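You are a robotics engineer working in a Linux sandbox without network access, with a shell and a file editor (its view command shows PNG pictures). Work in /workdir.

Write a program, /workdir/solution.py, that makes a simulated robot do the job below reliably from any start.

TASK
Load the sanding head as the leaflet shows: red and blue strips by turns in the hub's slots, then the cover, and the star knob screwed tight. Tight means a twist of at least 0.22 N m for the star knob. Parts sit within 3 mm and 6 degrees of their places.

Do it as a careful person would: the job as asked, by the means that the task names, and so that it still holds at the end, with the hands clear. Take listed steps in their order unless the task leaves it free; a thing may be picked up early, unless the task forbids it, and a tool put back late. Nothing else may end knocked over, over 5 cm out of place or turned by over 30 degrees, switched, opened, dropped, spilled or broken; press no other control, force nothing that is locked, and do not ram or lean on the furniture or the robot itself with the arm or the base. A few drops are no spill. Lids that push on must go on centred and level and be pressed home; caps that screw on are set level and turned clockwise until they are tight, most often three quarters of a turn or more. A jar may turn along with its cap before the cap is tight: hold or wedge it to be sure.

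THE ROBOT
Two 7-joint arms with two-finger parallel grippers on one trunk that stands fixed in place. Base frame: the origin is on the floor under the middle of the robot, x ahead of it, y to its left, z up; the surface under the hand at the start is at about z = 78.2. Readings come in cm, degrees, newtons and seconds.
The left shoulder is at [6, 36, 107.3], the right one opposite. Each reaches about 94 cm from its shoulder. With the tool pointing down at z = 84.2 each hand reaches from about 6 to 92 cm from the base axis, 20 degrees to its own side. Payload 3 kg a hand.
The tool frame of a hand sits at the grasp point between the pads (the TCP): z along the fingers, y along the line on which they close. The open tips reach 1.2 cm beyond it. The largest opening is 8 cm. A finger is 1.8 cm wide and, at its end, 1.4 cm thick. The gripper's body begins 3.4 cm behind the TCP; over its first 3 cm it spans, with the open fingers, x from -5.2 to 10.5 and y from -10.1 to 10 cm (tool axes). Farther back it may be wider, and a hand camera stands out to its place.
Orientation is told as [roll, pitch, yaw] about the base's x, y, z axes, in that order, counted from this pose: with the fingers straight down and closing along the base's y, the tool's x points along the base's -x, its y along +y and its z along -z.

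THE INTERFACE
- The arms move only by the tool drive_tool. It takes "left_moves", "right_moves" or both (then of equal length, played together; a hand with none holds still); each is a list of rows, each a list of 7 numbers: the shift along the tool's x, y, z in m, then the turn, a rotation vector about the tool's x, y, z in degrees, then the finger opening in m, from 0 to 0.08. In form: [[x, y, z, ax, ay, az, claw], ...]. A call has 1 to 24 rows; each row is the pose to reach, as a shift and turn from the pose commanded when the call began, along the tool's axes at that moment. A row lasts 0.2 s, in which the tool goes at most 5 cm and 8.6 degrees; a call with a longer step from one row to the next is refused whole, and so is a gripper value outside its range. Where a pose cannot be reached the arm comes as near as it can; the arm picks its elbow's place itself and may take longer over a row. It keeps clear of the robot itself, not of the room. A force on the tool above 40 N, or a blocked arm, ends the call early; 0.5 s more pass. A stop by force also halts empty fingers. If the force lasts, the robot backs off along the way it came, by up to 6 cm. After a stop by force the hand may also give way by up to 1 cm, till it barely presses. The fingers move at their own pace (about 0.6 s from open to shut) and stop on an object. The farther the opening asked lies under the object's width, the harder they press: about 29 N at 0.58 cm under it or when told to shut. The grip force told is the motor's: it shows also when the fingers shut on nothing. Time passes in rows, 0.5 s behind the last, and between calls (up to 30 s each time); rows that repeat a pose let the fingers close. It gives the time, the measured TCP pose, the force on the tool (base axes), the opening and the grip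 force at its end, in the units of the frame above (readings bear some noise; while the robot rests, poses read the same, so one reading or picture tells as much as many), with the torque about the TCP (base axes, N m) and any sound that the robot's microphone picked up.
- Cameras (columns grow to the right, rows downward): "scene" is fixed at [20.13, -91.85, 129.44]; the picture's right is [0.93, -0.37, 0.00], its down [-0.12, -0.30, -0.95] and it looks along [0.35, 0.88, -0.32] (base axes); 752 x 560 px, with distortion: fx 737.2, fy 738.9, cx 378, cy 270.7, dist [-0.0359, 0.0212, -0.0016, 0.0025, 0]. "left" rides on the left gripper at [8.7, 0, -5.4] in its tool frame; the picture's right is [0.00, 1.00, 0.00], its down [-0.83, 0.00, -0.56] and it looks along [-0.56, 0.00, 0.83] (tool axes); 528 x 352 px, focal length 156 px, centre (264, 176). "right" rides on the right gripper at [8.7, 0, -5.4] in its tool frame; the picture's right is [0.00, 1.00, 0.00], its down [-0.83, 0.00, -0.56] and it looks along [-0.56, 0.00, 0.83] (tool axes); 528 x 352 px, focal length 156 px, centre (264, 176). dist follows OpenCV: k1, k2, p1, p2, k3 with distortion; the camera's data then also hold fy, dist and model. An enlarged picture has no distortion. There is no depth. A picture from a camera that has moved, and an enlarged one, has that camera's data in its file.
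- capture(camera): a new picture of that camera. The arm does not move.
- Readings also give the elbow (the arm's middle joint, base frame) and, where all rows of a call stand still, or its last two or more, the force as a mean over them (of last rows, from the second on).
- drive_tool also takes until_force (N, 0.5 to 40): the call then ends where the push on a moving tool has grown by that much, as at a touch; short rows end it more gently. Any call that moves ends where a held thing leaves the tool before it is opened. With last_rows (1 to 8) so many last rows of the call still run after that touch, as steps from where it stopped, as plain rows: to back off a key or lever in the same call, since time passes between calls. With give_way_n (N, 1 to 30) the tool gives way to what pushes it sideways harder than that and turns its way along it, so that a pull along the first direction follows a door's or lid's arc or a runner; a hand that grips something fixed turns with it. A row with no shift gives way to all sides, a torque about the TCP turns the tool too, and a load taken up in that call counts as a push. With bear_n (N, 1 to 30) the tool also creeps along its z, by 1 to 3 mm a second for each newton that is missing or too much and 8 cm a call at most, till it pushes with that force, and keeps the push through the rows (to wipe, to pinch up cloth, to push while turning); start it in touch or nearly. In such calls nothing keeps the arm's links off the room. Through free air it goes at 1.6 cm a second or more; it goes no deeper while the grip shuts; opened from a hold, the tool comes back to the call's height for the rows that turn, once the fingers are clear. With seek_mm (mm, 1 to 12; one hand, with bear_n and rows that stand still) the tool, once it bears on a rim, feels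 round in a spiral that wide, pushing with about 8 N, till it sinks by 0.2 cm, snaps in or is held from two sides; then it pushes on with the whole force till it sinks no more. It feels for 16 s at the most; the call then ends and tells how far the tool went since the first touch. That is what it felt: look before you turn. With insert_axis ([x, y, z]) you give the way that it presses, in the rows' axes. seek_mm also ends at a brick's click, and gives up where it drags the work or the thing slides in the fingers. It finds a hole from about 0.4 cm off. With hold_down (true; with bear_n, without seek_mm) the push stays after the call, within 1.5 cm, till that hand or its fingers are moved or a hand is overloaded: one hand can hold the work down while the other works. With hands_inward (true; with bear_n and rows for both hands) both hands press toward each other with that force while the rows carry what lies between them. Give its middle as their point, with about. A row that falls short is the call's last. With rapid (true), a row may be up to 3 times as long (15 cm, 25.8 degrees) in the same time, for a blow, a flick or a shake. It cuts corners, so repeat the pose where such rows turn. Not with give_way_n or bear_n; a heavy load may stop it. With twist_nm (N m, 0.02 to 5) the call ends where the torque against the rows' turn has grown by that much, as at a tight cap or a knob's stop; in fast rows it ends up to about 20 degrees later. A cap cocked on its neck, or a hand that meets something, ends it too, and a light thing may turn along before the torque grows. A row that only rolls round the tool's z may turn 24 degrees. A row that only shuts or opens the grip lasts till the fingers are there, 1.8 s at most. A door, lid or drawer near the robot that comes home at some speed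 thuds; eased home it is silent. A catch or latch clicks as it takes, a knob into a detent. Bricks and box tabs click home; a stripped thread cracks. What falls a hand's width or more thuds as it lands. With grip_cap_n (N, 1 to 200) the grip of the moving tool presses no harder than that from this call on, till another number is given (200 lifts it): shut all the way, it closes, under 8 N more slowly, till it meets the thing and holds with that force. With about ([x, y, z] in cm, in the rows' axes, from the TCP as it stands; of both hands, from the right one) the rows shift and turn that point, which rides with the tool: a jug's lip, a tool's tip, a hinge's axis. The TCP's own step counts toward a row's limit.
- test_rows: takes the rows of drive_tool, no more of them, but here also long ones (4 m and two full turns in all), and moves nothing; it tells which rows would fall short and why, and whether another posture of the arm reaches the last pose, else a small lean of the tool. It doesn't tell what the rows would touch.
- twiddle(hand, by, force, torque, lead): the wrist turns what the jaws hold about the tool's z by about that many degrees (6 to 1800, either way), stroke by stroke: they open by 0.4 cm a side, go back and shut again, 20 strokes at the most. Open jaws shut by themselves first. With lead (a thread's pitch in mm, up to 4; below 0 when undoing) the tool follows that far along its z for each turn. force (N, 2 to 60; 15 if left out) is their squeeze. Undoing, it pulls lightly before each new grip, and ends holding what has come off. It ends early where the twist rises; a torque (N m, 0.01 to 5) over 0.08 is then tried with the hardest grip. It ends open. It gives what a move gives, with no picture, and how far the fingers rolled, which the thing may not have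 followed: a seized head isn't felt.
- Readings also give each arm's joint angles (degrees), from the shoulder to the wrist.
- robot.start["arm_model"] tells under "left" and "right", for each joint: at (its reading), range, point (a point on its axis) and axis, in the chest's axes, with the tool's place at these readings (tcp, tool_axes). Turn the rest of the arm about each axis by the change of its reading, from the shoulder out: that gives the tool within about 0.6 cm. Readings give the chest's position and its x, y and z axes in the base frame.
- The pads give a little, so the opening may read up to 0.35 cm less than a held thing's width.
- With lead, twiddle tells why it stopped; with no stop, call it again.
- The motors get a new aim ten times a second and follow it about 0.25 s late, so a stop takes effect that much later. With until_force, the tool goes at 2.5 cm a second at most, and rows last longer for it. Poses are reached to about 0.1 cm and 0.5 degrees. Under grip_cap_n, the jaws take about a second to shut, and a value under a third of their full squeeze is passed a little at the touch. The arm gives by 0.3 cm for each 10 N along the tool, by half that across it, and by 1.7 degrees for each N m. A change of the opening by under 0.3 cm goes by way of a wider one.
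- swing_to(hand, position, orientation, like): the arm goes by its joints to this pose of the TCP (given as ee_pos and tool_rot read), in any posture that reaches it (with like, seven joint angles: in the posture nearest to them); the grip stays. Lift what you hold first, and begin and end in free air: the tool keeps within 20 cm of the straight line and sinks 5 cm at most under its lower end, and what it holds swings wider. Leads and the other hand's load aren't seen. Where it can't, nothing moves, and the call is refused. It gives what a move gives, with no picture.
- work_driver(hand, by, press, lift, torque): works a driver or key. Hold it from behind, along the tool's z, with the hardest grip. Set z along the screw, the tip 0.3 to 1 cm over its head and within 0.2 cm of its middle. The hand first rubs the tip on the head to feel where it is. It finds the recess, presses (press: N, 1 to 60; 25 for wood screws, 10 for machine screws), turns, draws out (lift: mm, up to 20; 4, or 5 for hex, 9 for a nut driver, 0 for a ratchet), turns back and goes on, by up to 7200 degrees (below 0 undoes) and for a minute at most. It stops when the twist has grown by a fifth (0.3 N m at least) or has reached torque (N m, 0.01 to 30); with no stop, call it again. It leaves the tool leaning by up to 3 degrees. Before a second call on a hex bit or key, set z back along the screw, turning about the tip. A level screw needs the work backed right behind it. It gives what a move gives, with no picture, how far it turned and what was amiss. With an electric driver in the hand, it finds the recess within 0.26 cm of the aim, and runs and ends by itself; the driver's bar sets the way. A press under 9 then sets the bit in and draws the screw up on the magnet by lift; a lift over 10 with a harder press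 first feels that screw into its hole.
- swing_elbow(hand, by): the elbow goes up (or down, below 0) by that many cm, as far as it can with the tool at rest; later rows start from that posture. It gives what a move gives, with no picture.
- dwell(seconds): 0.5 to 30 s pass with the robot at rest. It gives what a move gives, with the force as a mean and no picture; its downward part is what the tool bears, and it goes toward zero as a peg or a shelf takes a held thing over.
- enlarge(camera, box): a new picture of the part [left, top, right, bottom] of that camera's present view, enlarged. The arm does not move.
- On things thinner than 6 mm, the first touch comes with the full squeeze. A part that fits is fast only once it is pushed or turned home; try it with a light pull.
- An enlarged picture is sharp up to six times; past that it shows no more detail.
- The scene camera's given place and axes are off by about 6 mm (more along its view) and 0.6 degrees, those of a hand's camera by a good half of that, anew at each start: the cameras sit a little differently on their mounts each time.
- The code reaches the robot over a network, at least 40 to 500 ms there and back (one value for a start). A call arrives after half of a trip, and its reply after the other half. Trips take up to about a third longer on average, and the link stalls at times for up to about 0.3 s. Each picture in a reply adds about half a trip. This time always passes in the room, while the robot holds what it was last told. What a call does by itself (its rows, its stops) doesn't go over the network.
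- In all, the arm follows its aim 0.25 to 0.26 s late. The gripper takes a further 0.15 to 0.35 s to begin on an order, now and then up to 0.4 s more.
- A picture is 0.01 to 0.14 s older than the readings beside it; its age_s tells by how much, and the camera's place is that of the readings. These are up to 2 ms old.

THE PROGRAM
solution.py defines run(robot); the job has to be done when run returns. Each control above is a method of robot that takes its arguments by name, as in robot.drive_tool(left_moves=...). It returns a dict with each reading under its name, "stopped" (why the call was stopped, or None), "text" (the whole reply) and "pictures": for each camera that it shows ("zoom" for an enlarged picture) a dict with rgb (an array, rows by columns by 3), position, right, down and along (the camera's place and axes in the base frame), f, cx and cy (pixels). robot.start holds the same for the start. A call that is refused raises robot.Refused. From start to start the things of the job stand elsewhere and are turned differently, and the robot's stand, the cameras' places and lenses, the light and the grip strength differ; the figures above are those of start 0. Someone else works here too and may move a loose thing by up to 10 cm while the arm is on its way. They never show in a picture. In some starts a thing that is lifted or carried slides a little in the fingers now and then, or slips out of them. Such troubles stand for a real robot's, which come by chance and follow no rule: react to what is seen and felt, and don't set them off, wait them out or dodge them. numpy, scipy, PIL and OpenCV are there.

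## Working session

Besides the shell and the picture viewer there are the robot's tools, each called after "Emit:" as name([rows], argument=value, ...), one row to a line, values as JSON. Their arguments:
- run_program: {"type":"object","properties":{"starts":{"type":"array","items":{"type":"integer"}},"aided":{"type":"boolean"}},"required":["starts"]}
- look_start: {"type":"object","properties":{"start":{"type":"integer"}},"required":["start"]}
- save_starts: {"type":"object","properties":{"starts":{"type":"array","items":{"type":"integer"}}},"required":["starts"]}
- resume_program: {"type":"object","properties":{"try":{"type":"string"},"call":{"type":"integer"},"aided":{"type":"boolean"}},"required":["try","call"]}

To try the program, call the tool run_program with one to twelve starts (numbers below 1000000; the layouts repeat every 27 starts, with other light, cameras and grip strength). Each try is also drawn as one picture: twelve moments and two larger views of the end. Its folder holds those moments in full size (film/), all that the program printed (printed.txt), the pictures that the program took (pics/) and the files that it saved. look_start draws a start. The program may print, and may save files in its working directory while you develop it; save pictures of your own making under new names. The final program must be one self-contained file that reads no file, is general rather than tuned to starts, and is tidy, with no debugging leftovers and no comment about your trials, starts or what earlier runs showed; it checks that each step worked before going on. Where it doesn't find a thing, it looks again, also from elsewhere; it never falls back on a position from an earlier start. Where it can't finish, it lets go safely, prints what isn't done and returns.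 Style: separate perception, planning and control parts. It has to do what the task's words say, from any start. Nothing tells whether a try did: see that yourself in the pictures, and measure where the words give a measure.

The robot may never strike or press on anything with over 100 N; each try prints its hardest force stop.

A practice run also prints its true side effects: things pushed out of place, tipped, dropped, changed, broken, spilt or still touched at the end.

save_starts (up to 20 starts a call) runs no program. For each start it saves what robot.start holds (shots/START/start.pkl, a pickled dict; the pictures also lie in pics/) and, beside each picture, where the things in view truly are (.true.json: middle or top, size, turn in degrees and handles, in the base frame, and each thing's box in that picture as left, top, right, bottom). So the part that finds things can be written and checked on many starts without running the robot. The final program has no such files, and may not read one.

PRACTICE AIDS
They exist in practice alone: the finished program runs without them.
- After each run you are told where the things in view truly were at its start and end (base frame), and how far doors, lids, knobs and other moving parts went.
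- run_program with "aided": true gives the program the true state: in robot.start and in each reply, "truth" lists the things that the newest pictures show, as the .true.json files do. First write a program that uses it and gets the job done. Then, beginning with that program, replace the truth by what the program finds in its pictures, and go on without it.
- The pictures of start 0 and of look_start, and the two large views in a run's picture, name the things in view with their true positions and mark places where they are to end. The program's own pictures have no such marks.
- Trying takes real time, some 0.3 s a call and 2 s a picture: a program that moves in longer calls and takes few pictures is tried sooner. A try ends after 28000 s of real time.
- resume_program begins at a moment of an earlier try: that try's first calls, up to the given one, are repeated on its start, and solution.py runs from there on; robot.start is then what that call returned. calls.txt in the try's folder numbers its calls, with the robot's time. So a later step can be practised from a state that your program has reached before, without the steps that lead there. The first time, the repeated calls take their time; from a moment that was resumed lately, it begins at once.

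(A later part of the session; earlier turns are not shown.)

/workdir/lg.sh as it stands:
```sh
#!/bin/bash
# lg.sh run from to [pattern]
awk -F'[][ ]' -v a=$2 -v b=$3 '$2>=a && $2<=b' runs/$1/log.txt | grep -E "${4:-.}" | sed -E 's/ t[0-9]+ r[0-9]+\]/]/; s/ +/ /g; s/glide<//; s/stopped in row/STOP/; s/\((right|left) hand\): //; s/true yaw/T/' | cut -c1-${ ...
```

```bash
cd /workdir && cat src/d_control.py; cat hook.py drop.py; ls runs | tail -12
```

```text
# =============================================================================
# Control: moving, gripping and taking pictures with one arm
# =============================================================================

ROWS_PER_CALL = 24
FULL_OPENING = 8.0
THREAD_LEAD = 0.125


class Setback(Exception):
    """A step did not work out; the job looks again and plans anew."""


def between(start, goal, pace, turn_pace=7.0):
    """Poses along the straight way to the goal, one for each row."""
    step = inv(start) @ goal
    change = np.r_[step[:3, 3], rotation_vector(step)]
    count = max(1, math.ceil(max(norm(change[:3]) / pace, norm(change[3:]) / turn_pace)))
    return [start @ nudge(change * (k + 1) / count) for k in range(count)]


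class Arm:
    """One arm with its gripper and camera. Moves count from the measured pose, so errors do not add up."""

    def __init__(self, robot, side):
        self.robot, self.side = robot, side
        self._read(robot.start)
        self.lens = View(robot.start["pictures"][side])
        self.mount = inv(self.pose) @ self.lens.pose
        self.mount_error = np.eye(4)
        self.opening = min(self.width, FULL_OPENING)
        self.load = None             # the held part, with its pose in the tool's frame

    @property
    def held(self):
        return self.load.at(self.pose @ self.load.pose)

    @property
    def _downward(self):
        return (-self.pose[2, :3]).tolist()

    def _read(self, reply):
        position, angles, self.width, self.moment, self.elbow = (
            reply[f"{self.side}_{name}"] for name in ("ee_pos", "tool_rot", "width", "moment", "elbow"))
        self.pose = frame(position, Rotation.from_euler("xyz", angles, degrees=True).as_matrix()) @ DOWN

    def _call(self, control, **arguments):
        try:
            return getattr(self.robot, control)(**arguments)
        except self.robot.Refused as refusal:
            raise Setback(f"{control} was refused: {refusal}") from refusal

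    def _move(self, control, **arguments):
        """Move by one of the robot's controls; gives its reason if it stopped early."""
        reply = self._call(control, **arguments)
        self._read(reply)
        if self.load and (self.width < 0.3 or "left the tool" in (reply["stopped"] or "")):
            lost, self.load = self.load, None
            raise Setback(f"the {NAMES[lost.look]} slipped out of the fingers")
        return reply["stopped"]

    def _play(self, poses, **options):
        """Run through the poses, a row each; gives the robot's reason if it stopped early."""
        for first in range(0, len(poses), ROWS_PER_CALL):
            batch = np.array(poses[first:first + ROWS_PER_CALL])
            rows = [np.r_[step[:3, 3] / 100, rotation_vector(step), self.opening / 100].tolist()
                    for step in inv(self.pose) @ batch]
            stopped = self._move("drive_tool", **{f"{self.side}_moves": rows}, **options)
            if stopped:
                return stopped
            distance, angle = gap(self.pose, batch[-1])
            if not options and (distance > 1.5 or angle > 3):
                raise Setback(f"the {self.side} arm fell short by {distance:.1f} cm and {angle:.0f} degrees")
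        return None

    def _through(self, legs):
        poses = [self.pose]
        for goal, pace in legs:
            poses += between(poses[-1], goal, pace)
        return poses[1:] + poses[-1:]

    # ---- Through free air ------------------------------------------------------

    def glide(self, *goals, pace=3.5):
        stopped = self._play(self._through((goal, pace) for goal in goals))
        if stopped:
            raise Setback(f"the {self.side} arm was stopped: {stopped}")

    def rise(self, height):
        self.glide(raised(self.pose, height), pace=1.2)

    def withdraw(self):
        """Back away from what lies between or under the fingers."""
        self.glide(*(eased(self.side, backed_off(self.pose, share * HOVER)) for share in (0.5, 1.0)), pace=1.2)

    def travel(self, goal, obstacles, opening=None):
        """Go up, across and down to a pose; empty fingers take the new opening once they are clear."""
        if opening is not None:
            lift = obstacles.lift_to_travel(self.side, self.pose, max(opening, self.width))
            if lift > 0.8:
                self.glide(eased(self.side, raised(self.pose, lift)), pace=1.2)
            self.opening = opening
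        self.glide(*route(self.side, self.pose, goal, max(self.opening, self.width), self.load, obstacles))

    def raise_elbow(self):
        self._move("swing_elbow", hand=self.side, by=20)

    def open_to(self, opening):
        self.load, self.opening = None, opening
        self._play([self.pose])

    def let_go(self, opening):
        self.open_to(opening)
        self.withdraw()

    # ---- In touch ----------------------------------------------------------------

    def feel(self, legs, force):
        """Move along (pose, pace) legs until the tool meets something; tells whether it did."""
        poses = self._through(legs)
        stopped = self._play(poses, until_force=force)
        if not stopped and gap(self.pose, poses[-1])[0] > 0.25:         # a stretched arm lags
            stopped = self._play(self._through(legs[-1:]), until_force=force)
        return stopped is not None

    def insert(self, home, depth, short):
        """Lower the held part toward its home, feeling for the hole if need be; tells whether it went in.

        The hole is `depth` deep, and the hand is to stay `short` above home.
        """
        stages = [(depth - 0.6, 0.15), (short + 0.35, 0.4)] if depth > 1.2 else []
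        if short == 0:
            stages.append((-0.35, 0.15))

        def height():
            return self.pose[2, 3] - home[2, 3]

        def lower():
            self.feel([(raised(home, level), pace) for level, pace in stages if level < height()], 7.0)

        self.glide(raised(home, max(depth, short) + 0.35), pace=1.0)
        lower()
        if depth and height() > max(depth - 0.6, 0.8 * depth):
            self._play([self.pose] * 2, bear_n=8, seek_mm=4, insert_axis=self._downward)
            lower()
        beside = norm(self.pose[:2, 3] - home[:2, 3]) > 0.6
        return height() < max(short + 0.6, depth - 1.5) and not beside

    def holds_fast(self):
        """Whether the held part withstands a light pull."""
        level = self.pose[2, 3]
        return self.feel([(raised(self.pose, 0.9), 0.1)], 3.0) and self.pose[2, 3] < level + 0.3

    def drag(self, shift):
        """Draw along what the fingertips rest on."""
        self._play(between(self.pose, frame(shift) @ self.pose, 0.22), bear_n=4, insert_axis=self._downward)

    def carry(self, shift):
        """Lift something heavy a little, move it and set it down."""
        goal = frame(shift) @ self.pose
        self.glide(raised(self.pose, 2.2), pace=0.3)
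        self.glide(raised(goal, 1.2), pace=0.8)
        self.feel([(raised(goal, -1.0), 0.2)], 18.0)

    def spin_down(self, tool, distance):
        """Turn the knob down its thread by strokes that begin at a tool pose; tells whether it came to bear.

        The knob has about `distance` to go. If it bears, it is still held.
        """
        sink = THREAD_LEAD * STROKE / 360
        for stroke in range(1, math.ceil(distance / sink) + 6):
            self.open_to(0.0)
            if self.width < SCREWING.width - 0.35:
                raise Setback("the fingers did not close on the star knob")
            helix = [self.pose @ frame(share * sink * Z) @ turn(Z, share * STROKE) for share in np.arange(1, 13) / 12]
            if self._play(helix, twist_nm=0.1, give_way_n=3):
                return True
            self.open_to(SCREWING.opening)
            start = raised(tool, -min(stroke * sink, distance))
            self._play([start @ turn(Z, angle) for angle in np.linspace(STROKE, 0, 10)] + [start])
        return False

    def tighten(self, wanted):
        """Turn on in small steps, pressing down so that the work stays put. Gives the twist reached, in N m."""
        self._play([self.pose] * 8, bear_n=20)
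        level, highest = self.pose[2, 3], [0.0, 0.0]            # a twist counts once it was read twice
        for _ in range(22):
            self._play([self.pose @ turn(Z, angle) for angle in (1.2, 2.4, 3.5, 3.5)], bear_n=20)
            highest = sorted(highest + [-self.pose[:3, 2] @ self.moment])[1:]
            if highest[0] >= wanted or self.pose[2, 3] < level - 0.3 or roll_of(self.side, self.pose) > ROLL_LIMIT:
                break
        return highest[0]

    # ---- Pictures ------------------------------------------------------------------

    def look(self, points=None):
        """A view by the hand's camera: the whole picture, or enlarged so that it just takes in these points."""
        if points is None:
            picture = self._call("capture", camera=self.side)["pictures"][self.side]
        else:
            self.lens.pose = self.pose @ self.mount @ self.mount_error
            pixels = np.clip(self.lens.project(points), 8, self.lens.size - 8)
            box = np.r_[pixels.min(0) - 8, pixels.max(0) + 8].astype(int).tolist()
            picture = self._call("enlarge", camera=self.side, box=box)["pictures"]["zoom"]
        self.pose = camera_pose(picture) @ inv(self.mount)
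        return View(picture, self.mount_error, gripper_things(self.pose, self.width))


# ---- development hook (not part of the final program) ----
import pickle as _pk, time as _tm, sys as _sy, traceback as _tb, io as _io
np.set_printoptions(precision=2, suppress=True, linewidth=170)
_LOG = open('log.txt', 'w'); _T0 = _tm.time(); _S = dict(n=0, t=0, truth=None); _RF = open('rec.pkl', 'wb')
class _Rec(list):
    def append(s, r): _P(_RF).dump(r); _RF.flush(); list.append(s, 0)
_REC = _Rec()
_SH = {'hub': HUB, 'finger': FINGER, 'palm': PALM, **{f's{k}': v for k, v in SHAPES.items()}, **{f'b{k}': v for k, v in BOARDS.items()}}
class _P(_pk.Pickler):
    def persistent_id(self, o):
        if isinstance(o, Shape): return [k for k, v in _SH.items() if v is o][0]
    def reducer_override(self, o):
        if isinstance(o, View): return dict, ([('_', 'View')] + [(k, v) for k, v in o.__dict__.items() if k not in ('lab', 'tones')],)
        if isinstance(o, Thing): return dict, ([('_', 'Thing')] + list(o.__dict__.items()),)
        if isinstance(o, Relief): return dict, ([('_', 'Relief'), ('heights', o.heights.astype(np.float16))],)
        if isinstance(o, tuple) and hasattr(o, '_fields'): return dict, ([('_', type(o).__name__)] + list(o._asdict().items()),)
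        return NotImplemented
def _L(*a): print(f"[{_S['n']} t{_S['t']:.0f} r{_tm.time()-_T0:.0f}]", *a, file=_LOG, flush=True)
def _D(t): return f"{'hub' if t.shape is HUB else NAMES[t.look][:4]} {t.position} yaw {heading(t.pose[:3,0]):.1f} tilt {np.degrees(np.arccos(np.clip(t.pose[2,2],-1,1))):.1f}"
_print = print
def print(*a, **k):
    if 'file' not in k: _print(f"[{_S['n']}]", '>>>', *a, file=_LOG, flush=True); a = (f"[{_S['n']}]",) + a
    _print(*a, **k)
def _true(t):
    name = 'slotted hub' if t.shape is HUB else {RED: 'red', BLUE: 'blue', METAL: 'cover', BLACK: 'knob'}[t.look]
    T = _S['truth']; T = T.get('things') if isinstance(T, dict) else T
    c = [x for x in T or [] if name in x['name']]
    if not c: return ''
    x = min(c, key=lambda x: norm(x['centre'] - t.position)); return f" | err {t.position - x['centre']} true yaw {x['yaw']} tilt {x['tilt']}"
_bf = best_fit
def best_fit(guesses, views, others, slack=FREE, about=None):
    t, f = _bf(guesses, views, others, slack, about); who = _sy._getframe(1).f_code.co_name
    if who == 'track': who = _sy._getframe(2).f_code.co_name + ('+' if len(guesses) > 1 else '')
    if who not in ('standing_strips',):
        _REC.append(('fit', who, _S['n'], guesses, views, list(others), slack, about, t, _S['truth']))
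        d = min((gap(g.pose, t.pose) for g in guesses))
        _L(f'  #{len(_REC)-1} {who}', _D(t), '(%.2f %.2f %.2f)' % tuple(f), 'moved %.2f %.1f' % d + _true(t))
    return t, f
_lp = likely_places
def likely_places(*a):
    r = _lp(*a); _REC.append(('places', '', _S['n'], a, _S['truth'])); _L(f'  #{len(_REC)-1} places', a[0], [(round(float(a),2),*np.round(b,1).tolist()) for a,b in r[:6]]); return r
_rc = recognise
def recognise(*a):
    _REC.append(('recognise', '', _S['n'], a, _S['truth'])); _L(f'  #{len(_REC)-1} recognise'); return _rc(*a)
_nm = next_action
def next_action(bench, look):
    _REC.append(('plan', '', _S['n'], {k: (v.copy() if isinstance(v, (list, dict)) else v) for k, v in bench.__dict__.items()}, look, {s: a.mount_error for s, a in _S['job'].arms.items()}))
    t = _tm.time(); m = _nm(bench, look); t = _tm.time() - t; ln = lambda t: np.degrees(np.arccos(-t[2, 2].clip(-1, 1)))
    stray = [_D(x) for x in bench.loose if x.look in look and not in_pocket(x) and x is not getattr(m, 'thing', None)]
    if isinstance(m, Move):
        g = m.grasp; t0 = m.start @ g.tool; t1 = m.goal @ g.tool
        _L(f"PLAN #{len(_REC)-1} {m.side} w{g.width:.1f} c{g.cost} {_D(m.thing)} -> {m.place.seat if m.place.seat is not None else _D(m.thing.at(m.goal))} lean {ln(t0):.0f}/{ln(t1):.0f} spare {posture_at(m.side,t0).spare:.1f}/{posture_at(m.side,t1).spare:.1f} roll {roll_of(m.side,t0):.0f}/{roll_of(m.side,t1):.0f} {t:.0f}s", *(['STUCK', stray] if stray else []))
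    elif isinstance(m, Carry): _L(f'PLAN #{len(_REC)-1} CARRY', m.side, m.shift, ln(m.tool), f'{t:.0f}s', stray)
    elif m: _L(f"PLAN #{len(_REC)-1} DRAG {m.side} {_D(m.thing)} by {m.shift} lean {ln(m.tool):.0f} {t:.0f}s")
    else: _L(f'PLAN #{len(_REC)-1} none', look, *(['STUCK', stray] if stray else []))
    return m
class _Robot:
    def __init__(s, r): s._r = r; s.start = r.start; s.Refused = r.Refused
    def __getattr__(s, name):
        def call(**k):
            try: o = getattr(s._r, name)(**k)
            except s.Refused as e: _L('REFUSED', name, e); raise
            _S['n'] += 1; _S['t'] = o.get('time_s', _S['t'])
            if o.get('truth'): _S['truth'] = o['truth']
            if name not in ('enlarge', 'capture'):
                side = k.get('hand') or ('left' if 'left_moves' in k else 'right'); f = _sy._getframe(1); who = []
                L = f.f_back.f_locals; err = ''
                if 'batch' in L: err = np.array(o[side + '_ee_pos']) - L['batch'][-1][:3, 3]
                while f and f.f_code.co_name not in ('work', 'advance', 'complete', 'run'): who += [f.f_code.co_name] * (f.f_code.co_name[0] not in '_<'); f = f.f_back
                _L('   ', '<'.join(who[:3]), side[0], len(k.get(side + '_moves', [])), o[side + '_ee_pos'], 'e', err, 'w', o[side + '_width'], 'F', o[side + '_force'], 'M', o[side + '_moment'], 'q7 %.0f elb %.0f' % (o[side + '_joint angles'][6], o[side + '_elbow'][2]), (o['stopped'] or '')[:50], 'SHORT' if 'out of reach' in o['text'] else '', ' '.join(l for l in o['text'].splitlines() if 'sound' in l.lower() or 'thud' in l or 'click' in l or 'crack' in l or 'felt' in l))
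            return o
        return call
_ji = Job.__init__
def _init(self, robot): _ji(self, robot); _S['job'] = self
Job.__init__ = _init
_run = run
def run(robot):
    try: _run(_Robot(robot))
    except Exception: print(_tb.format_exc()[-500:])
    _L('mounts', [(s, a.mount_error[:3, 3], rotation_vector(a.mount_error)) for s, a in _S['job'].arms.items()])
    print('calls', _S['n'], 'robot s', _S['t'], 'real s', round(_tm.time() - _T0), 'cpu', round(_tm.process_time()), 'MB', __import__('resource').getrusage(0).ru_maxrss // 1024)

# dev only: let parts fall in mid-carry, to exercise the recovery
_rng=np.random.default_rng(); _DR=dict(n=0,at={int(_rng.integers(0,5)),int(_rng.integers(5,11))},looks={int(_rng.choice([METAL,BLACK]))})
_tv=Arm.travel
def _travel(self,goal,obstacles,opening=None):
    if self.load and gap(self.pose,goal)[0]>6:
        _DR['n']+=1
        if _DR['n']-1 in _DR['at'] or self.load.look in _DR['looks']:
            _DR['looks'].discard(self.load.look)
            poses=self._through((g,3.5) for g in route(self.side,self.pose,goal,self.width,self.load,obstacles))
            k=int(_rng.integers(1,len(poses))); self._play(poses[:k]); load=self.load
            print('DROP',NAMES[load.look],self.held.position); self.open_to(min(8,self.width+1.2)); self.rise(1.0); self.open_to(8.0); self.rise(3); self.load=load; self.opening=0.0; self._play([self.pose])
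    return _tv(self,goal,obstacles,opening)
Arm.travel=_travel
028_start79
028_start80
028_start82
028_start84
029_start60
029_start76
029_start77
029_start78
029_start79
029_start80
029_start82
029_start84
```

```bash
cd /workdir && for s in 78 84; do echo == $s; W=200 ./lg.sh 029_start$s 0 2000 'PLAN|>>>|DRAG|CARRY|Setback' | tail -45; done; grep -c CARRY runs/029*/log.txt
```

```text
== 78
[73] PLAN #27 left w0.7 c0.0 red [67.12 15.23 81.59] yaw -87.3 tilt 0.3 -> 8 lean 0/0 spare 15.8/9.0 roll 23/85 3s
[89] PLAN #32 right w0.7 c0.0 red [ 73.05 -17.48 81.6 ] yaw -104.2 tilt 0.1 -> 0 lean 0/0 spare 11.3/7.6 roll -16/-21 7s
[98] >>> DROP red strip [ 72.95 -17.55 87.12]
[103] >>> Setback: the red strip slipped out of the fingers.
[121] PLAN #39 right w0.7 c0.0 red [ 73.09 -17.65 81.53] yaw -103.7 tilt 0.3 -> 0 lean 0/0 spare 11.4/7.6 roll -16/-21 4s
[134] PLAN #44 right w0.7 c0.0 red [ 68.59 -16.39 81.57] yaw -103.7 tilt 0.0 -> 6 lean 0/0 spare 15.3/5.7 roll -14/132 2s
[147] PLAN #49 left w0.7 c0.0 red [80.94 15.85 81.57] yaw -87.8 tilt 0.1 -> 4 lean 0/0 spare 3.0/4.2 roll 27/-123 2s
[164] PLAN #54 right w5.2 c3.0 red [ 77.51 -18.6 81.59] yaw -104.1 tilt 0.2 -> 2 lean 10/10 spare 10.0/3.7 roll 79/-8 1s
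[178] PLAN #59 right w0.7 c0.0 blue [ 64.15 -15.32 81.55] yaw -105.0 tilt 0.1 -> 9 lean 0/0 spare 19.2/10.2 roll -11/17 1s
[184] >>> DROP blue strip [ 63.98 -15.33 90.22]
[189] >>> Setback: the blue strip slipped out of the fingers.
[207] PLAN #66 right w0.7 c0.0 blue [ 63.95 -15.4 82.23] yaw -101.8 tilt 17.6 -> 9 lean 8/10 spare 17.5/13.2 roll -6/11 1s
[219] PLAN #71 left w0.7 c0.0 blue [71.77 15.44 81.56] yaw -87.5 tilt 0.5 -> 7 lean 0/0 spare 11.8/10.8 roll 25/123 1s
[234] PLAN #76 left w0.7 c0.0 blue [76.34 15.64 81.56] yaw -87.6 tilt 0.1 -> 3 lean 10/10 spare 8.2/3.5 roll 36/-94 1s
[249] PLAN #81 right w5.2 c3.0 blue [ 81.99 -19.7 81.59] yaw -105.3 tilt 0.1 -> 1 lean 15/15 spare 7.2/9.1 roll 82/29 1s
[264] PLAN #86 left w5.2 c3.0 blue [85.56 16.05 81.57] yaw -88.5 tilt 0.2 -> 5 lean 10/10 spare 1.9/4.1 roll -63/113 0s
[288] PLAN #102 left w2.8 c0.0 cove [76.17 29.72 79.9 ] yaw -179.3 tilt 0.4 -> 10 lean 5/5 spare 9.9/6.3 roll 33/89 1s
[309] PLAN #109 right w3.5 c0.0 star [ 65.14 -29.23 80.36] yaw 24.4 tilt 0.2 -> 11 lean 5/5 spare 22.5/6.7 roll 24/43 0s
[317] >>> DROP star knob [72.91 -0.27 91.87]
[322] >>> Setback: the star knob slipped out of the fingers.
[342] PLAN #116 none (3,) STUCK ['star [84.36 0.59 79.74] yaw 135.5 tilt 58.6']
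[366] PLAN #124 none (3,) STUCK ['star [84.38 0.59 79.75] yaw 176.7 tilt 59.0']
[390] PLAN #132 none (3,) STUCK ['star [84.36 0.58 79.74] yaw 176.4 tilt 59.0']
[390] >>> Giving up: no way was found to go on.
[392] >>> Not done: star knob.
[392] >>> calls 392 robot s 939.9 real s 1193 cpu 130 MB 311
== 84
[56] PLAN #18 right w5.2 c3.0 red [ 83.44 -16.4 81.56] yaw -95.9 tilt 0.1 -> 2 lean 20/20 spare 6.6/1.1 roll 76/-14 3s
[63] >>> DROP red strip [82.62 -5.65 90.25]
[68] >>> Setback: the red strip slipped out of the fingers.
[114] PLAN #37 left w0.7 c0.0 red [68.99 15.35 81.56] yaw -85.4 tilt 0.2 -> 8 lean 0/0 spare 14.3/4.7 roll 22/88 2s
[183] PLAN #59 right w0.7 c0.0 red [ 78.89 -15.95 81.57] yaw -95.9 tilt 0.4 -> 0 lean 5/5 spare 5.9/3.7 roll -28/-26 2s
[240] PLAN #81 right w0.7 c0.0 red [ 74.25 -15.51 81.56] yaw -95.9 tilt 0.1 -> 6 lean 0/0 spare 9.5/1.4 roll -23/130 2s
[299] PLAN #103 left w0.7 c0.0 red [82.68 16.78 81.55] yaw -84.3 tilt 0.1 -> 2 lean 20/20 spare 3.3/1.4 roll 41/-56 1s
[373] PLAN #127 right w0.7 c0.0 blue [ 69.73 -15.1 81.55] yaw -97.1 tilt 0.2 -> 9 lean 0/0 spare 13.8/5.7 roll -20/16 1s
[379] >>> DROP blue strip [72.21 -9.02 90.24]
[384] >>> Setback: the blue strip slipped out of the fingers.
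[402] PLAN #135 right w5.2 c5.0 blue [67.95 -5.19 78.65] yaw -123.3 tilt 89.9 -> 5 lean 50/40 spare 14.5/7.8 roll -6/116 3s
[416] PLAN #140 left w0.7 c0.0 blue [73.49 15.81 81.57] yaw -84.0 tilt 0.2 -> 7 lean 0/0 spare 10.0/6.4 roll 22/126 1s
[433] PLAN #145 left w0.7 c0.0 blue [78.12 16.3 81.56] yaw -84.1 tilt 0.4 -> 3 lean 20/20 spare 7.7/1.2 roll 44/-98 1s
[447] PLAN #150 left w5.2 c3.0 blue [87.27 17.26 81.53] yaw -85.5 tilt 0.2 -> 9 lean 15/15 spare 2.0/6.3 roll -67/-38 0s
[459] PLAN #155 right w5.2 c3.0 blue [ 88.04 -16.84 81.56] yaw -96.0 tilt 0.3 -> 1 lean 20/20 spare 2.4/5.9 roll 72/26 0s
[474] PLAN #160 none (1, 2)
[618] PLAN #214 none (1, 2)
[761] PLAN #268 none (1, 2)
[761] >>> Giving up: no way was found to go on.
[763] >>> Not done: red strip in slot 5, cover, star knob.
[763] >>> calls 763 robot s 1989.4 real s 2328 cpu 274 MB 320
runs/029_start60/log.txt:1
runs/029_start76/log.txt:0
runs/029_start77/log.txt:0
runs/029_start78/log.txt:0
runs/029_start79/log.txt:0
runs/029_start80/log.txt:0
runs/029_start82/log.txt:1
runs/029_start84/log.txt:0
```

```bash
cd /workdir && cat src/a_models.py
```

```text
"""Load the sanding head: five red strips, five blue strips, the cover, the star knob.

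The file has five parts: models, perception, planning, control and the job.
Lengths are in cm, angles in degrees, poses are 4 x 4 matrices in the base frame.
"""
import copy
import itertools
import math
from collections import namedtuple
from functools import cached_property

import cv2
import numpy as np
from numpy.linalg import inv, norm
from scipy import ndimage
from scipy.optimize import least_squares, linear_sum_assignment
from scipy.spatial import ConvexHull
from scipy.spatial.transform import Rotation

# =============================================================================
# Models: geometry helpers and the shapes of the parts and of the gripper
# =============================================================================

X, Y, Z = np.eye(3)

BENCH_Z = 78.2
HUB_TOP_Z = BENCH_Z + 8.6
POCKET_Z = BENCH_Z + 3.35    # middle of a strip that stands in its pocket
POCKET_DEPTH = 1.4
POCKET_PITCH = 4.6
SLOTS = 10
SLOT_DEPTH = 5.0
SEAT_RADIUS = 5.32           # from the hub's axis to the middle of a seated strip
STUD_HEIGHT = 2.7
STRIP_HEIGHT = 4.9
COVER_HEIGHT = 1.6
KNOB_HEIGHT = 2.6

NOTHING, RED, BLUE, BLACK, METAL, PLAIN = range(6)   # how a surface looks


def unit(v):
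    return v / (norm(v, axis=-1, keepdims=True) + 1e-12)


def dot(a, b):
    return (a * b).sum(-1)


def frame(position=(0, 0, 0), rotation=np.eye(3)):
    pose = np.eye(4)
    pose[:3, :3], pose[:3, 3] = rotation, position
    return pose


def turn(axis, degrees=1.0):
    return frame(rotation=Rotation.from_rotvec(np.multiply(axis, degrees), degrees=True).as_matrix())


def nudge(change):
    """The pose given by a shift and a rotation vector."""
    return frame(change[:3]) @ turn(change[3:])


def rotation_vector(pose):
    return Rotation.from_matrix(pose[:3, :3]).as_rotvec(degrees=True)


def raised(pose, height):
    return frame(height * Z) @ pose


def gap(a, b):
    """The distance and the angle between two poses."""
    return norm(a[:3, 3] - b[:3, 3]), norm(rotation_vector(inv(a) @ b))


def apply(pose, points):
    return np.asarray(points) @ pose[:3, :3].T + pose[:3, 3]


def heading(vector):
    return math.degrees(math.atan2(vector[1], vector[0]))


def wrapped(degrees, period=360.0):
    return (degrees + period / 2) % period - period / 2


def polar(radius, degrees):
    angle = np.radians(degrees)
    return radius * np.stack([np.cos(angle), np.sin(angle)], -1)


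def round_about(point, radius):
    return point + np.column_stack([polar(radius, np.arange(0, 360, 10)), np.zeros(36)])


def lattice(*axes):
    return np.stack(np.meshgrid(*axes, indexing="ij"), -1).reshape(-1, len(axes)).astype(float)


def both(half):
    return -half, half


def prism(outline, low, high):
    return np.array([[x, y, z] for x, y in outline for z in (low, high)])


def cylinder(radius, low, high, sides=36):
    return prism(polar(radius, np.arange(sides) * 360 / sides), low, high)


Edges = namedtuple("Edges", "points tangents normal_a normal_b")


class Shape:
    """A union of convex pieces, each given as (corners, look).

    The edges of `traced` pieces are sought in pictures; `bulk` pieces only take up room.
    """

    def __init__(self, traced, bulk=(), spacing=0.15):
        pieces = list(traced) + list(bulk)
        self.hulls = [ConvexHull(corners) for corners, _ in pieces]
        self.looks = np.array([look for _, look in pieces])
        faces = [np.unique(hull.equations.round(5), axis=0) for hull in self.hulls]
        self.planes = np.concatenate(faces)
        self.starts = np.cumsum([0] + [len(f) for f in faces[:-1]])
        self.corners = np.concatenate([corners for corners, _ in pieces])
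        self.radius = norm(self.corners, axis=1).max()
        samples = [self._edge_samples(k, spacing) for k in range(len(traced))]
        self.edges = Edges(*np.concatenate(samples).transpose(1, 0, 2)) if samples else None

    def _edge_samples(self, piece, spacing):
        hull, rows = self.hulls[piece], []
        for i, neighbours in enumerate(hull.neighbors):
            for k, j in enumerate(neighbours):
                a, b = hull.points[np.delete(hull.simplices[i], k)]
                normal_a, normal_b = hull.equations[[i, j], :3]
                if i < j and normal_a @ normal_b < 0.9999 and norm(b - a) > 0.05:
                    count = max(1, round(norm(b - a) / spacing))
                    rows += [[a + (b - a) * (n + 0.5) / count, unit(b - a), normal_a, normal_b]
                             for n in range(count)]
        rows = np.array(rows)
        outside = np.maximum.reduceat(rows[:, 0] @ self.planes[:, :3].T + self.planes[:, 3], self.starts, 1)
        alike = (self.looks == self.looks[piece]) & (np.arange(len(self.looks)) != piece)
        return rows[(outside[:, alike] > 0.001).all(1)]

    def cast(self, origin, rays):
        """For unit rays from one origin: the distance to the first hit, and its look."""
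        slope = (rays @ self.planes[:, :3].T).astype(np.float32)
        slope[slope == 0] = 1e-9
        reach = -(self.planes[:, :3] @ origin + self.planes[:, 3]).astype(np.float32) / slope
        enter = np.maximum.reduceat(np.where(slope < 0, reach, 0), self.starts, 1)
        leave = np.minimum.reduceat(np.where(slope > 0, reach, np.inf), self.starts, 1)
        enter[enter >= leave] = np.inf
        distance = enter.min(1)
        return distance, np.where(np.isfinite(distance), self.looks[enter.argmin(1)], NOTHING)

    def depth(self, points):
        """How deep inside the shape each point lies; negative outside."""
        return -np.maximum.reduceat(points @ self.planes[:, :3].T + self.planes[:, 3], self.starts, 1).min(1)

    def skin(self, spacing):
        """Points spread over the surface, the corners among them."""
        points = []
        for hull in self.hulls:
            for a, b, c in hull.points[hull.simplices]:
                steps = np.linspace(0, 1, 2 + int(3 * max(norm(b - a), norm(c - a)) / spacing))
                shares = lattice(steps, steps)
                points.append(a + shares[shares.sum(1) <= 1.001] @ np.array([b - a, c - a]))
        points = np.concatenate(points)
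        kept = np.unique(np.round(points / spacing), axis=0, return_index=True)[1]
        return np.concatenate([self.corners, points[kept]])


class Thing:
    """A shape at a pose, with the look by which it is told from its background."""

    def __init__(self, shape, pose, look=PLAIN):
        self.shape, self.pose, self.look = shape, pose, look

    @property
    def position(self):
        return self.pose[:3, 3]

    @property
    def corners(self):
        return apply(self.pose, self.shape.corners)

    def at(self, pose):
        return Thing(self.shape, pose, self.look)


def first_hit(things, origin, rays):
    """Distance and look of the first surface that each unit ray meets."""
    distance, look = np.full(len(rays), np.inf), np.full(len(rays), NOTHING)
    for thing in things:
        offset = thing.position - origin
        near = np.flatnonzero(offset @ offset - (rays @ offset) ** 2 < thing.shape.radius ** 2)
        if len(near):
            rotation = thing.pose[:3, :3]
            found, looks = thing.shape.cast(-offset @ rotation, rays[near] @ rotation)
            closer = found < distance[near]
            distance[near[closer]], look[near[closer]] = found[closer], looks[closer]
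    return distance, look


def strip_shape(colour):
    """Origin in the middle, x from the T-foot to the outer edge, z along the foot."""
    foot = [lattice((-2.6, -2.2), both(0.45), both(2.2)), lattice((-2.48, -2.32), both(0.33), both(2.45))]
    neck = [lattice((-2.3, -1.6), both(0.15), both(2.2)), lattice((-2.3, -1.6), both(0.06), both(2.45))]
    spine = lattice((-1.6, -0.7), both(0.35), both(2.45))
    flaps = [lattice((-0.7, 2.1), (0.265 * side, 0.325 * side), both(2.42)) for side in (-1, 1)]
    core = lattice((-0.7, 2.59), both(0.265), both(2.435))
    painted = [np.concatenate(foot), np.concatenate(neck), spine] + flaps
    return Shape([(piece, colour) for piece in painted] + [(core, PLAIN)])


def hub_shape():
    """Origin in the middle of the top face, x through a slot."""
    back, shoulder, neck = (2.675, 0.485), (3.145, 0.485), (3.145, 0.215)
    web = [back, shoulder, polar(3.14, 18), polar(2.6, 18)]
    lip = [neck, shoulder, polar(3.14, 18), *polar(3.6, np.linspace(3.42, 18, 4))]
    spins = [turn(Z, 360 / SLOTS * k) @ np.diag([1, side, 1, 1]) for k in range(SLOTS) for side in (-1, 1)]
    face = [apply(spin, prism(outline, -0.004, 0)) for spin in spins for outline in (web, lip)]
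    face.append(np.concatenate([apply(spin, prism([back], -0.004, 0)) for spin in spins]))
    bulk = [(cylinder(3.58, -SLOT_DEPTH, -0.01), PLAIN), (cylinder(3.9, -7.0, -SLOT_DEPTH, 18), PLAIN),
            (cylinder(6.0, -8.6, -7.0, 24), BLACK), (cylinder(0.42, 0, STUD_HEIGHT, 12), PLAIN)]
    return Shape([(piece, METAL) for piece in face], bulk, spacing=0.25)


def cover_shape():
    """Origin in the middle, z toward the boss. Its rims mirror the bench and so look plain."""
    faces = [cylinder(3.7, -0.402, -0.398), cylinder(1.4, 0.798, 0.802), cylinder(3.7, -0.802, -0.798)]
    hole = cylinder(0.45, -0.806, 0.806, 18)
    bulk = [cylinder(3.7, -0.8, -0.4), cylinder(1.4, -0.4, 0.8)]
    return Shape([(face, METAL) for face in faces] + [(hole, PLAIN)], [(piece, PLAIN) for piece in bulk], 0.3)


def knob_shape():
    """Origin in the middle, z toward the star, x through the tip of a lobe."""
    lobe = np.concatenate([polar(0.48, np.linspace(-56, 56, 6)) + (1.61, 0), polar(1.53, np.array([-30, 30]))])
    bar = prism(np.concatenate([lobe, -lobe]), 0.15, 1.29)
    pieces = [apply(turn(Z, angle), bar) for angle in (0, 60, 120)] + [cylinder(0.97, -1.3, 0.2, 18)]
    return Shape([(piece, BLACK) for piece in pieces])


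def board_shape(side):
    """Origin and axes of the strip in the middle pocket; the plate extends along side * x."""
    floor = -STRIP_HEIGHT / 2
    rise = (floor, floor + POCKET_DEPTH)
    walls = [lattice(both(3.3), (0.55 * s, 1.03 * s), rise) for s in (-1, 1)]
    walls += [lattice((2.8 * s, 3.3 * s), both(1.03), rise) for s in (-1, 1)]
    pockets = [wall + k * POCKET_PITCH * Y for k in range(-2, 3) for wall in walls]
    plate = lattice((-6.0 * side, 15.0 * side), both(12.0), (BENCH_Z - POCKET_Z, floor))
    return Shape([], [(piece, PLAIN) for piece in pockets + [plate]])


def finger_shape():
    """In the tool's axes, with the pad's face at y = 0."""
    tip = lattice(both(0.88), (0, 1.42), (-0.6, 1.17))
    link = np.concatenate([lattice(both(0.9), (0.8, 1.42), [-0.6]), lattice(both(1.05), (1.7, 2.5), [-2.35])])
    root = lattice(both(1.05), (1.15, 2.5), (-3.4, -2.35))
    return Shape([], [(piece, PLAIN) for piece in (tip, link, root)])


def hand_shapes():
    """The gripper's body, and the body with its box, camera and wrist."""
    body = np.concatenate([lattice(both(1.9), both(10.1), [-3.4]), lattice(both(2.9), both(10.3), [-10])])
    box = lattice((-5.2, -2.5), both(1.8), (-8.4, -4.7))
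    camera = np.array([[x, y, z] for y in both(1.4)
                       for x, z in ((9.4, -5.1), (10.6, -7.2), (8.6, -8.6), (7.2, -6.4), (2.8, -9.4))])
    wrist = [cylinder(4.6, -11.0, -10.0, 12), cylinder(8.8, -13.0, -11.0, 12)]
    return Shape([], [(body, PLAIN)]), Shape([], [(piece, PLAIN) for piece in [body, box, camera] + wrist])


SHAPES = {RED: strip_shape(RED), BLUE: strip_shape(BLUE), METAL: cover_shape(), BLACK: knob_shape()}
NAMES = {RED: "red strip", BLUE: "blue strip", METAL: "cover", BLACK: "star knob"}
PART_SKINS = {look: shape.skin(1.0) for look, shape in SHAPES.items()}
HUB = hub_shape()
BOARDS = {side: board_shape(side) for side in (-1, 1)}
FINGER = finger_shape()
PALM, HAND = hand_shapes()


def part(look, pose):
    return Thing(SHAPES[look], pose, look)


def finger_poses(opening):
    return [turn(Z, angle) @ frame(opening / 2 * Y) for angle in (0, 180)]


def gripper_things(tool, opening):
    return [Thing(PALM, tool)] + [Thing(FINGER, tool @ pose) for pose in finger_poses(opening)]


def slot_seat(slot):
    """The pose of a seated strip in the hub's frame."""
    return turn(Z, 360 / SLOTS * slot) @ frame((SEAT_RADIUS, 0, STRIP_HEIGHT / 2 - SLOT_DEPTH))


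COVER_SEAT = frame(COVER_HEIGHT / 2 * Z)
KNOB_SEAT = frame((COVER_HEIGHT + KNOB_HEIGHT / 2) * Z)
```

```bash
cd /workdir && for s in 60 76 82; do echo == $s; W=190 ./lg.sh 029_start$s 0 2000 'PLAN|>>>' | grep -v 'c0.0 .* 81\.5' | tail -40; done
```

```text
== 60
[112] PLAN #40 right w5.2 c3.0 red [ 73.96 -15.62 81.58] yaw -90.8 tilt 0.0 -> 2 lean 5/5 spare 11.4/7.1 roll 64/-3 2s
[118] >>> DROP red strip [73.28 -8.6 90.21]
[123] >>> Setback: the red strip slipped out of the fingers.
[141] PLAN #47 CARRY left [-14.08 5.13 0. ] 0.0 5s ['red [76.46 -5.01 78.58] yaw -31.6 tilt 89.8']
[158] PLAN #53 right w5.2 c7.0 red [76.46 -5.01 78.58] yaw -31.6 tilt 89.8 -> red [ 47.48 -16. 78.65] yaw 45.0 tilt 90.0 lean 10/10 spare 6.5/32.1 roll 2/-85 2s
[171] PLAN #57 right w5.2 c5.0 red [ 47.48 -16. 78.65] yaw 45.0 tilt 90.0 -> 2 lean 30/60 spare 33.2/22.0 roll -0/-97 2s
[202] >>> DROP red strip [ 47.34 -16.1 91.01]
[207] >>> Setback: the red strip slipped out of the fingers.
[207] >>> Setback: the red strip did not go into its place.
[226] PLAN #73 right w5.2 c5.0 red [ 44.31 -18.04 78.61] yaw 32.7 tilt 90.3 -> red [47.48 -8. 80.65] yaw 180.0 tilt 0.0 lean 30/60 spare 32.4/31.4 roll -100/70 2s
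[239] PLAN #76 left w0.7 c0.0 red [47.48 -8. 80.65] yaw 180.0 tilt 0.0 -> 2 lean 0/0 spare 20.4/18.5 roll 88/-48 1s
[299] PLAN #96 left w5.2 c3.0 blue [80.78 14.42 81.54] yaw -93.1 tilt 0.2 -> 5 lean 5/5 spare 4.6/25.1 roll -59/113 0s
[312] PLAN #101 right w5.2 c3.0 blue [ 78.57 -15.61 81.55] yaw -90.8 tilt 0.3 -> 7 lean 10/10 spare 8.6/17.0 roll -115/26 0s
[352] PLAN #128 left w2.8 c0.0 cove [67.35 24.83 79.92] yaw -123.7 tilt 0.1 -> 10 lean 0/0 spare 18.0/9.5 roll -7/-28 0s
[371] PLAN #135 right w3.5 c0.0 star [ 55.42 -35.86 79.46] yaw -94.9 tilt 0.9 -> 11 lean 5/5 spare 29.1/10.6 roll 75/-83 0s
[380] >>> DROP star knob [ 57.85 -29.22 91.65]
[385] >>> Setback: the star knob slipped out of the fingers.
[403] PLAN #142 right w4.0 c1.0 star [ 58.06 -27.31 80.63] yaw 176.2 tilt 61.0 -> 11 lean 11/50 spare 26.2/16.6 roll -12/-65 1s
[499] >>> Done: all parts are home, and the star knob is tightened to 0.66 N m.
[499] >>> calls 499 robot s 1282.6 real s 1795 cpu 172 MB 312
== 76
[62] >>> DROP red strip [ 63.05 -17.15 90.27]
[67] >>> Setback: the red strip slipped out of the fingers.
[85] PLAN #25 right w0.7 c0.0 red [ 63.14 -17.15 82.99] yaw -102.6 tilt 0.1 -> 8 lean 0/0 spare 20.7/17.5 roll -15/55 3s
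[189] >>> DROP blue strip [68.37 9.77 90.21]
[194] >>> Setback: the blue strip slipped out of the fingers.
[212] PLAN #69 left w4.8 c7.0 blue [66.23 9.85 80.92] yaw -87.8 tilt 90.0 -> blue [47.53 0. 78.65] yaw -45.0 tilt 90.0 lean 1/0 spare 14.7/25.1 roll 18/-41 2s
[223] PLAN #72 left w5.2 c5.0 blue [47.53 0. 78.65] yaw -45.0 tilt 90.0 -> 3 lean 30/60 spare 23.2/11.6 roll 3/79 2s
[239] >>> Setback: the hub is not where it was.
[277] PLAN #84 left w5.2 c5.0 blue [47.45 -0.01 78.61] yaw -45.1 tilt 89.7 -> 3 lean 30/60 spare 22.8/11.6 roll 5/79 2s
[293] >>> Setback: the hub is not where it was.
[331] PLAN #96 left w5.2 c5.0 blue [47.32 -0. 78.63] yaw -45.0 tilt 89.7 -> 3 lean 30/60 spare 22.9/11.6 roll 5/79 2s
[371] PLAN #110 DRAG left blue [73.94 3.44 79.14] yaw -33.8 tilt 95.1 by [-1.77 1.77 0. ] lean 10 3s
[382] PLAN #115 DRAG left blue [72.12 4.97 79.37] yaw -34.0 tilt 99.2 by [-1.77 1.77 0. ] lean 0 4s
[392] PLAN #120 DRAG left blue [70.19 6.22 79.52] yaw -37.5 tilt 89.7 by [ 4.83 -1.29 0. ] lean 10 3s
[402] PLAN #125 left w5.2 c7.0 blue [73.8 4.84 79.24] yaw -25.1 tilt 99.1 -> blue [47.53 0. 78.65] yaw 180.0 tilt 90.0 lean 13/20 spare 2.9/20.4 roll -128/-13 2s
[415] PLAN #128 right w5.2 c5.0 blue [47.53 0. 78.65] yaw 180.0 tilt 90.0 -> 3 lean 45/45 spare 28.0/6.3 roll 85/-73 2s
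[432] PLAN #133 left w5.2 c3.0 blue [77.14 12. 81.52] yaw -85.4 tilt 0.3 -> 5 lean 0/0 spare 5.7/9.6 roll -68/105 0s
[448] PLAN #139 right w5.2 c3.0 blue [ 76.98 -19.29 81.55] yaw -87.6 tilt 0.2 -> 1 lean 10/10 spare 11.1/14.2 roll 59/28 0s
[469] PLAN #155 left w2.8 c0.0 cove [63.65 20.7 79.91] yaw -119.8 tilt 0.2 -> 10 lean 0/0 spare 20.7/6.7 roll -0/-4 0s
[476] >>> DROP cover [67.66 -5.2 91.51]
[481] >>> Setback: the cover slipped out of the fingers.
[513] PLAN #164 DRAG right cove [67.51 -5.82 89.84] yaw -7.5 tilt 42.5 by [-4.33 -2.5 0. ] lean 0 5s
[523] PLAN #169 right w2.8 c0.0 cove [66.2 -8.89 87.59] yaw 60.1 tilt 1.9 -> 10 lean 2/0 spare 15.2/11.8 roll -7/-3 0s
[541] PLAN #176 right w3.5 c0.0 star [ 63.71 -39.64 79.46] yaw 23.4 tilt 0.4 -> 11 lean 0/0 spare 22.4/11.8 roll -42/27 0s
[639] >>> Done: all parts are home, and the star knob is tightened to 0.89 N m.
[639] >>> calls 639 robot s 1499.8 real s 2062 cpu 200 MB 319
== 82
[83] PLAN #28 right w0.7 c0.0 red [ 75.95 -25.89 81.6 ] yaw -85.2 tilt 0.1 -> 2 lean 5/5 spare 9.9/1.6 roll -37/-97 8s
[105] >>> DROP red strip [ 80.47 -23.86 92.97]
[110] >>> Setback: the red strip slipped out of the fingers.
[128] PLAN #40 DRAG right red [ 83.45 -17.54 79.15] yaw 10.6 tilt 78.2 by [-1.77 -1.77 0. ] lean 10 4s
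[139] PLAN #45 right w5.2 c7.0 red [ 81.69 -18.96 79.38] yaw 10.3 tilt 72.8 -> 4 lean 8/65 spare 1.7/5.8 roll -48/-14 3s
[151] PLAN #50 right w5.2 c3.0 red [82.97 6.34 81.55] yaw -91.1 tilt 0.1 -> 8 lean 40/40 spare 1.5/7.4 roll -75/-12 3s
[217] >>> DROP blue strip [ 84.42 -20.84 90.2 ]
[222] >>> Setback: the blue strip slipped out of the fingers.
[241] PLAN #77 left w5.2 c3.0 blue [87.6 6.27 81.52] yaw -92.1 tilt 0.3 -> 9 lean 25/25 spare 1.0/3.5 roll -72/-45 3s STUCK ['blue [ 86.92 -15.41 78.59] yaw 43.0 tilt 90.2']
[257] PLAN #82 CARRY right [-14.79 2.51 0. ] 0.0 3s ['blue [ 86.92 -15.41 78.59] yaw 43.0 tilt 90.2']
[274] PLAN #93 right w5.2 c5.0 blue [ 86.92 -15.41 78.59] yaw 43.0 tilt 90.2 -> 3 lean 45/45 spare 1.5/11.0 roll -36/-79 1s
[280] >>> Setback: the fingers did not close on the blue strip.
[299] PLAN #100 right w5.2 c5.0 blue [ 86.93 -15.4 78.6 ] yaw 43.1 tilt 90.2 -> 3 lean 45/45 spare 1.6/11.0 roll -36/-79 1s
[304] >>> Setback: the fingers did not close on the blue strip.
[323] PLAN #107 right w5.2 c5.0 blue [ 86.94 -15.4 78.59] yaw 43.0 tilt 90.1 -> 3 lean 45/45 spare 1.6/11.0 roll -36/-79 1s
[328] >>> Setback: the fingers did not close on the blue strip.
[347] PLAN #114 right w5.2 c5.0 blue [ 86.93 -15.41 78.58] yaw 43.0 tilt 90.1 -> 3 lean 40/50 spare 1.4/10.7 roll -41/-82 1s
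[352] >>> Setback: the fingers did not close on the blue strip.
[371] PLAN #121 right w5.2 c5.0 blue [ 86.92 -15.4 78.59] yaw 43.0 tilt 90.1 -> 3 lean 40/50 spare 1.4/10.7 roll -41/-82 1s
[376] >>> Setback: the fingers did not close on the blue strip.
[395] PLAN #128 right w4.8 c7.0 blue [ 86.94 -15.41 78.61] yaw 43.0 tilt 90.1 -> blue [57.46 16. 78.65] yaw 90.0 tilt 90.0 lean 19/20 spare 2.5/11.5 roll 5/-25 2s
[406] PLAN #131 left w5.2 c5.0 blue [57.46 16. 78.65] yaw 90.0 tilt 90.0 -> 3 lean 30/60 spare 13.0/14.2 roll -58/83 1s
[410] >>> Setback: the blue strip is not where it was.
[428] PLAN #139 left w5.2 c5.0 blue [57.7 22.47 78.57] yaw 90.5 tilt 90.0 -> 3 lean 30/60 spare 14.5/14.2 roll -52/83 1s
[467] PLAN #167 left w2.8 c0.0 cove [72.82 15.81 79.9 ] yaw -179.2 tilt 0.2 -> 10 lean 20/20 spare 14.6/2.2 roll 24/-50 0s
[489] PLAN #174 right w3.5 c0.0 star [ 72.26 -34.04 80.38] yaw -51.1 tilt 0.5 -> 11 lean 5/5 spare 15.8/6.8 roll 37/49 0s
[497] >>> DROP star knob [ 77.19 -10.54 91.94]
[502] >>> Setback: the star knob slipped out of the fingers.
[526] PLAN #186 none (3,)
[609] >>> Done: all parts are home, and the star knob is tightened to 0.64 N m.
[609] >>> calls 609 robot s 1487.5 real s 2046 cpu 235 MB 310
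```

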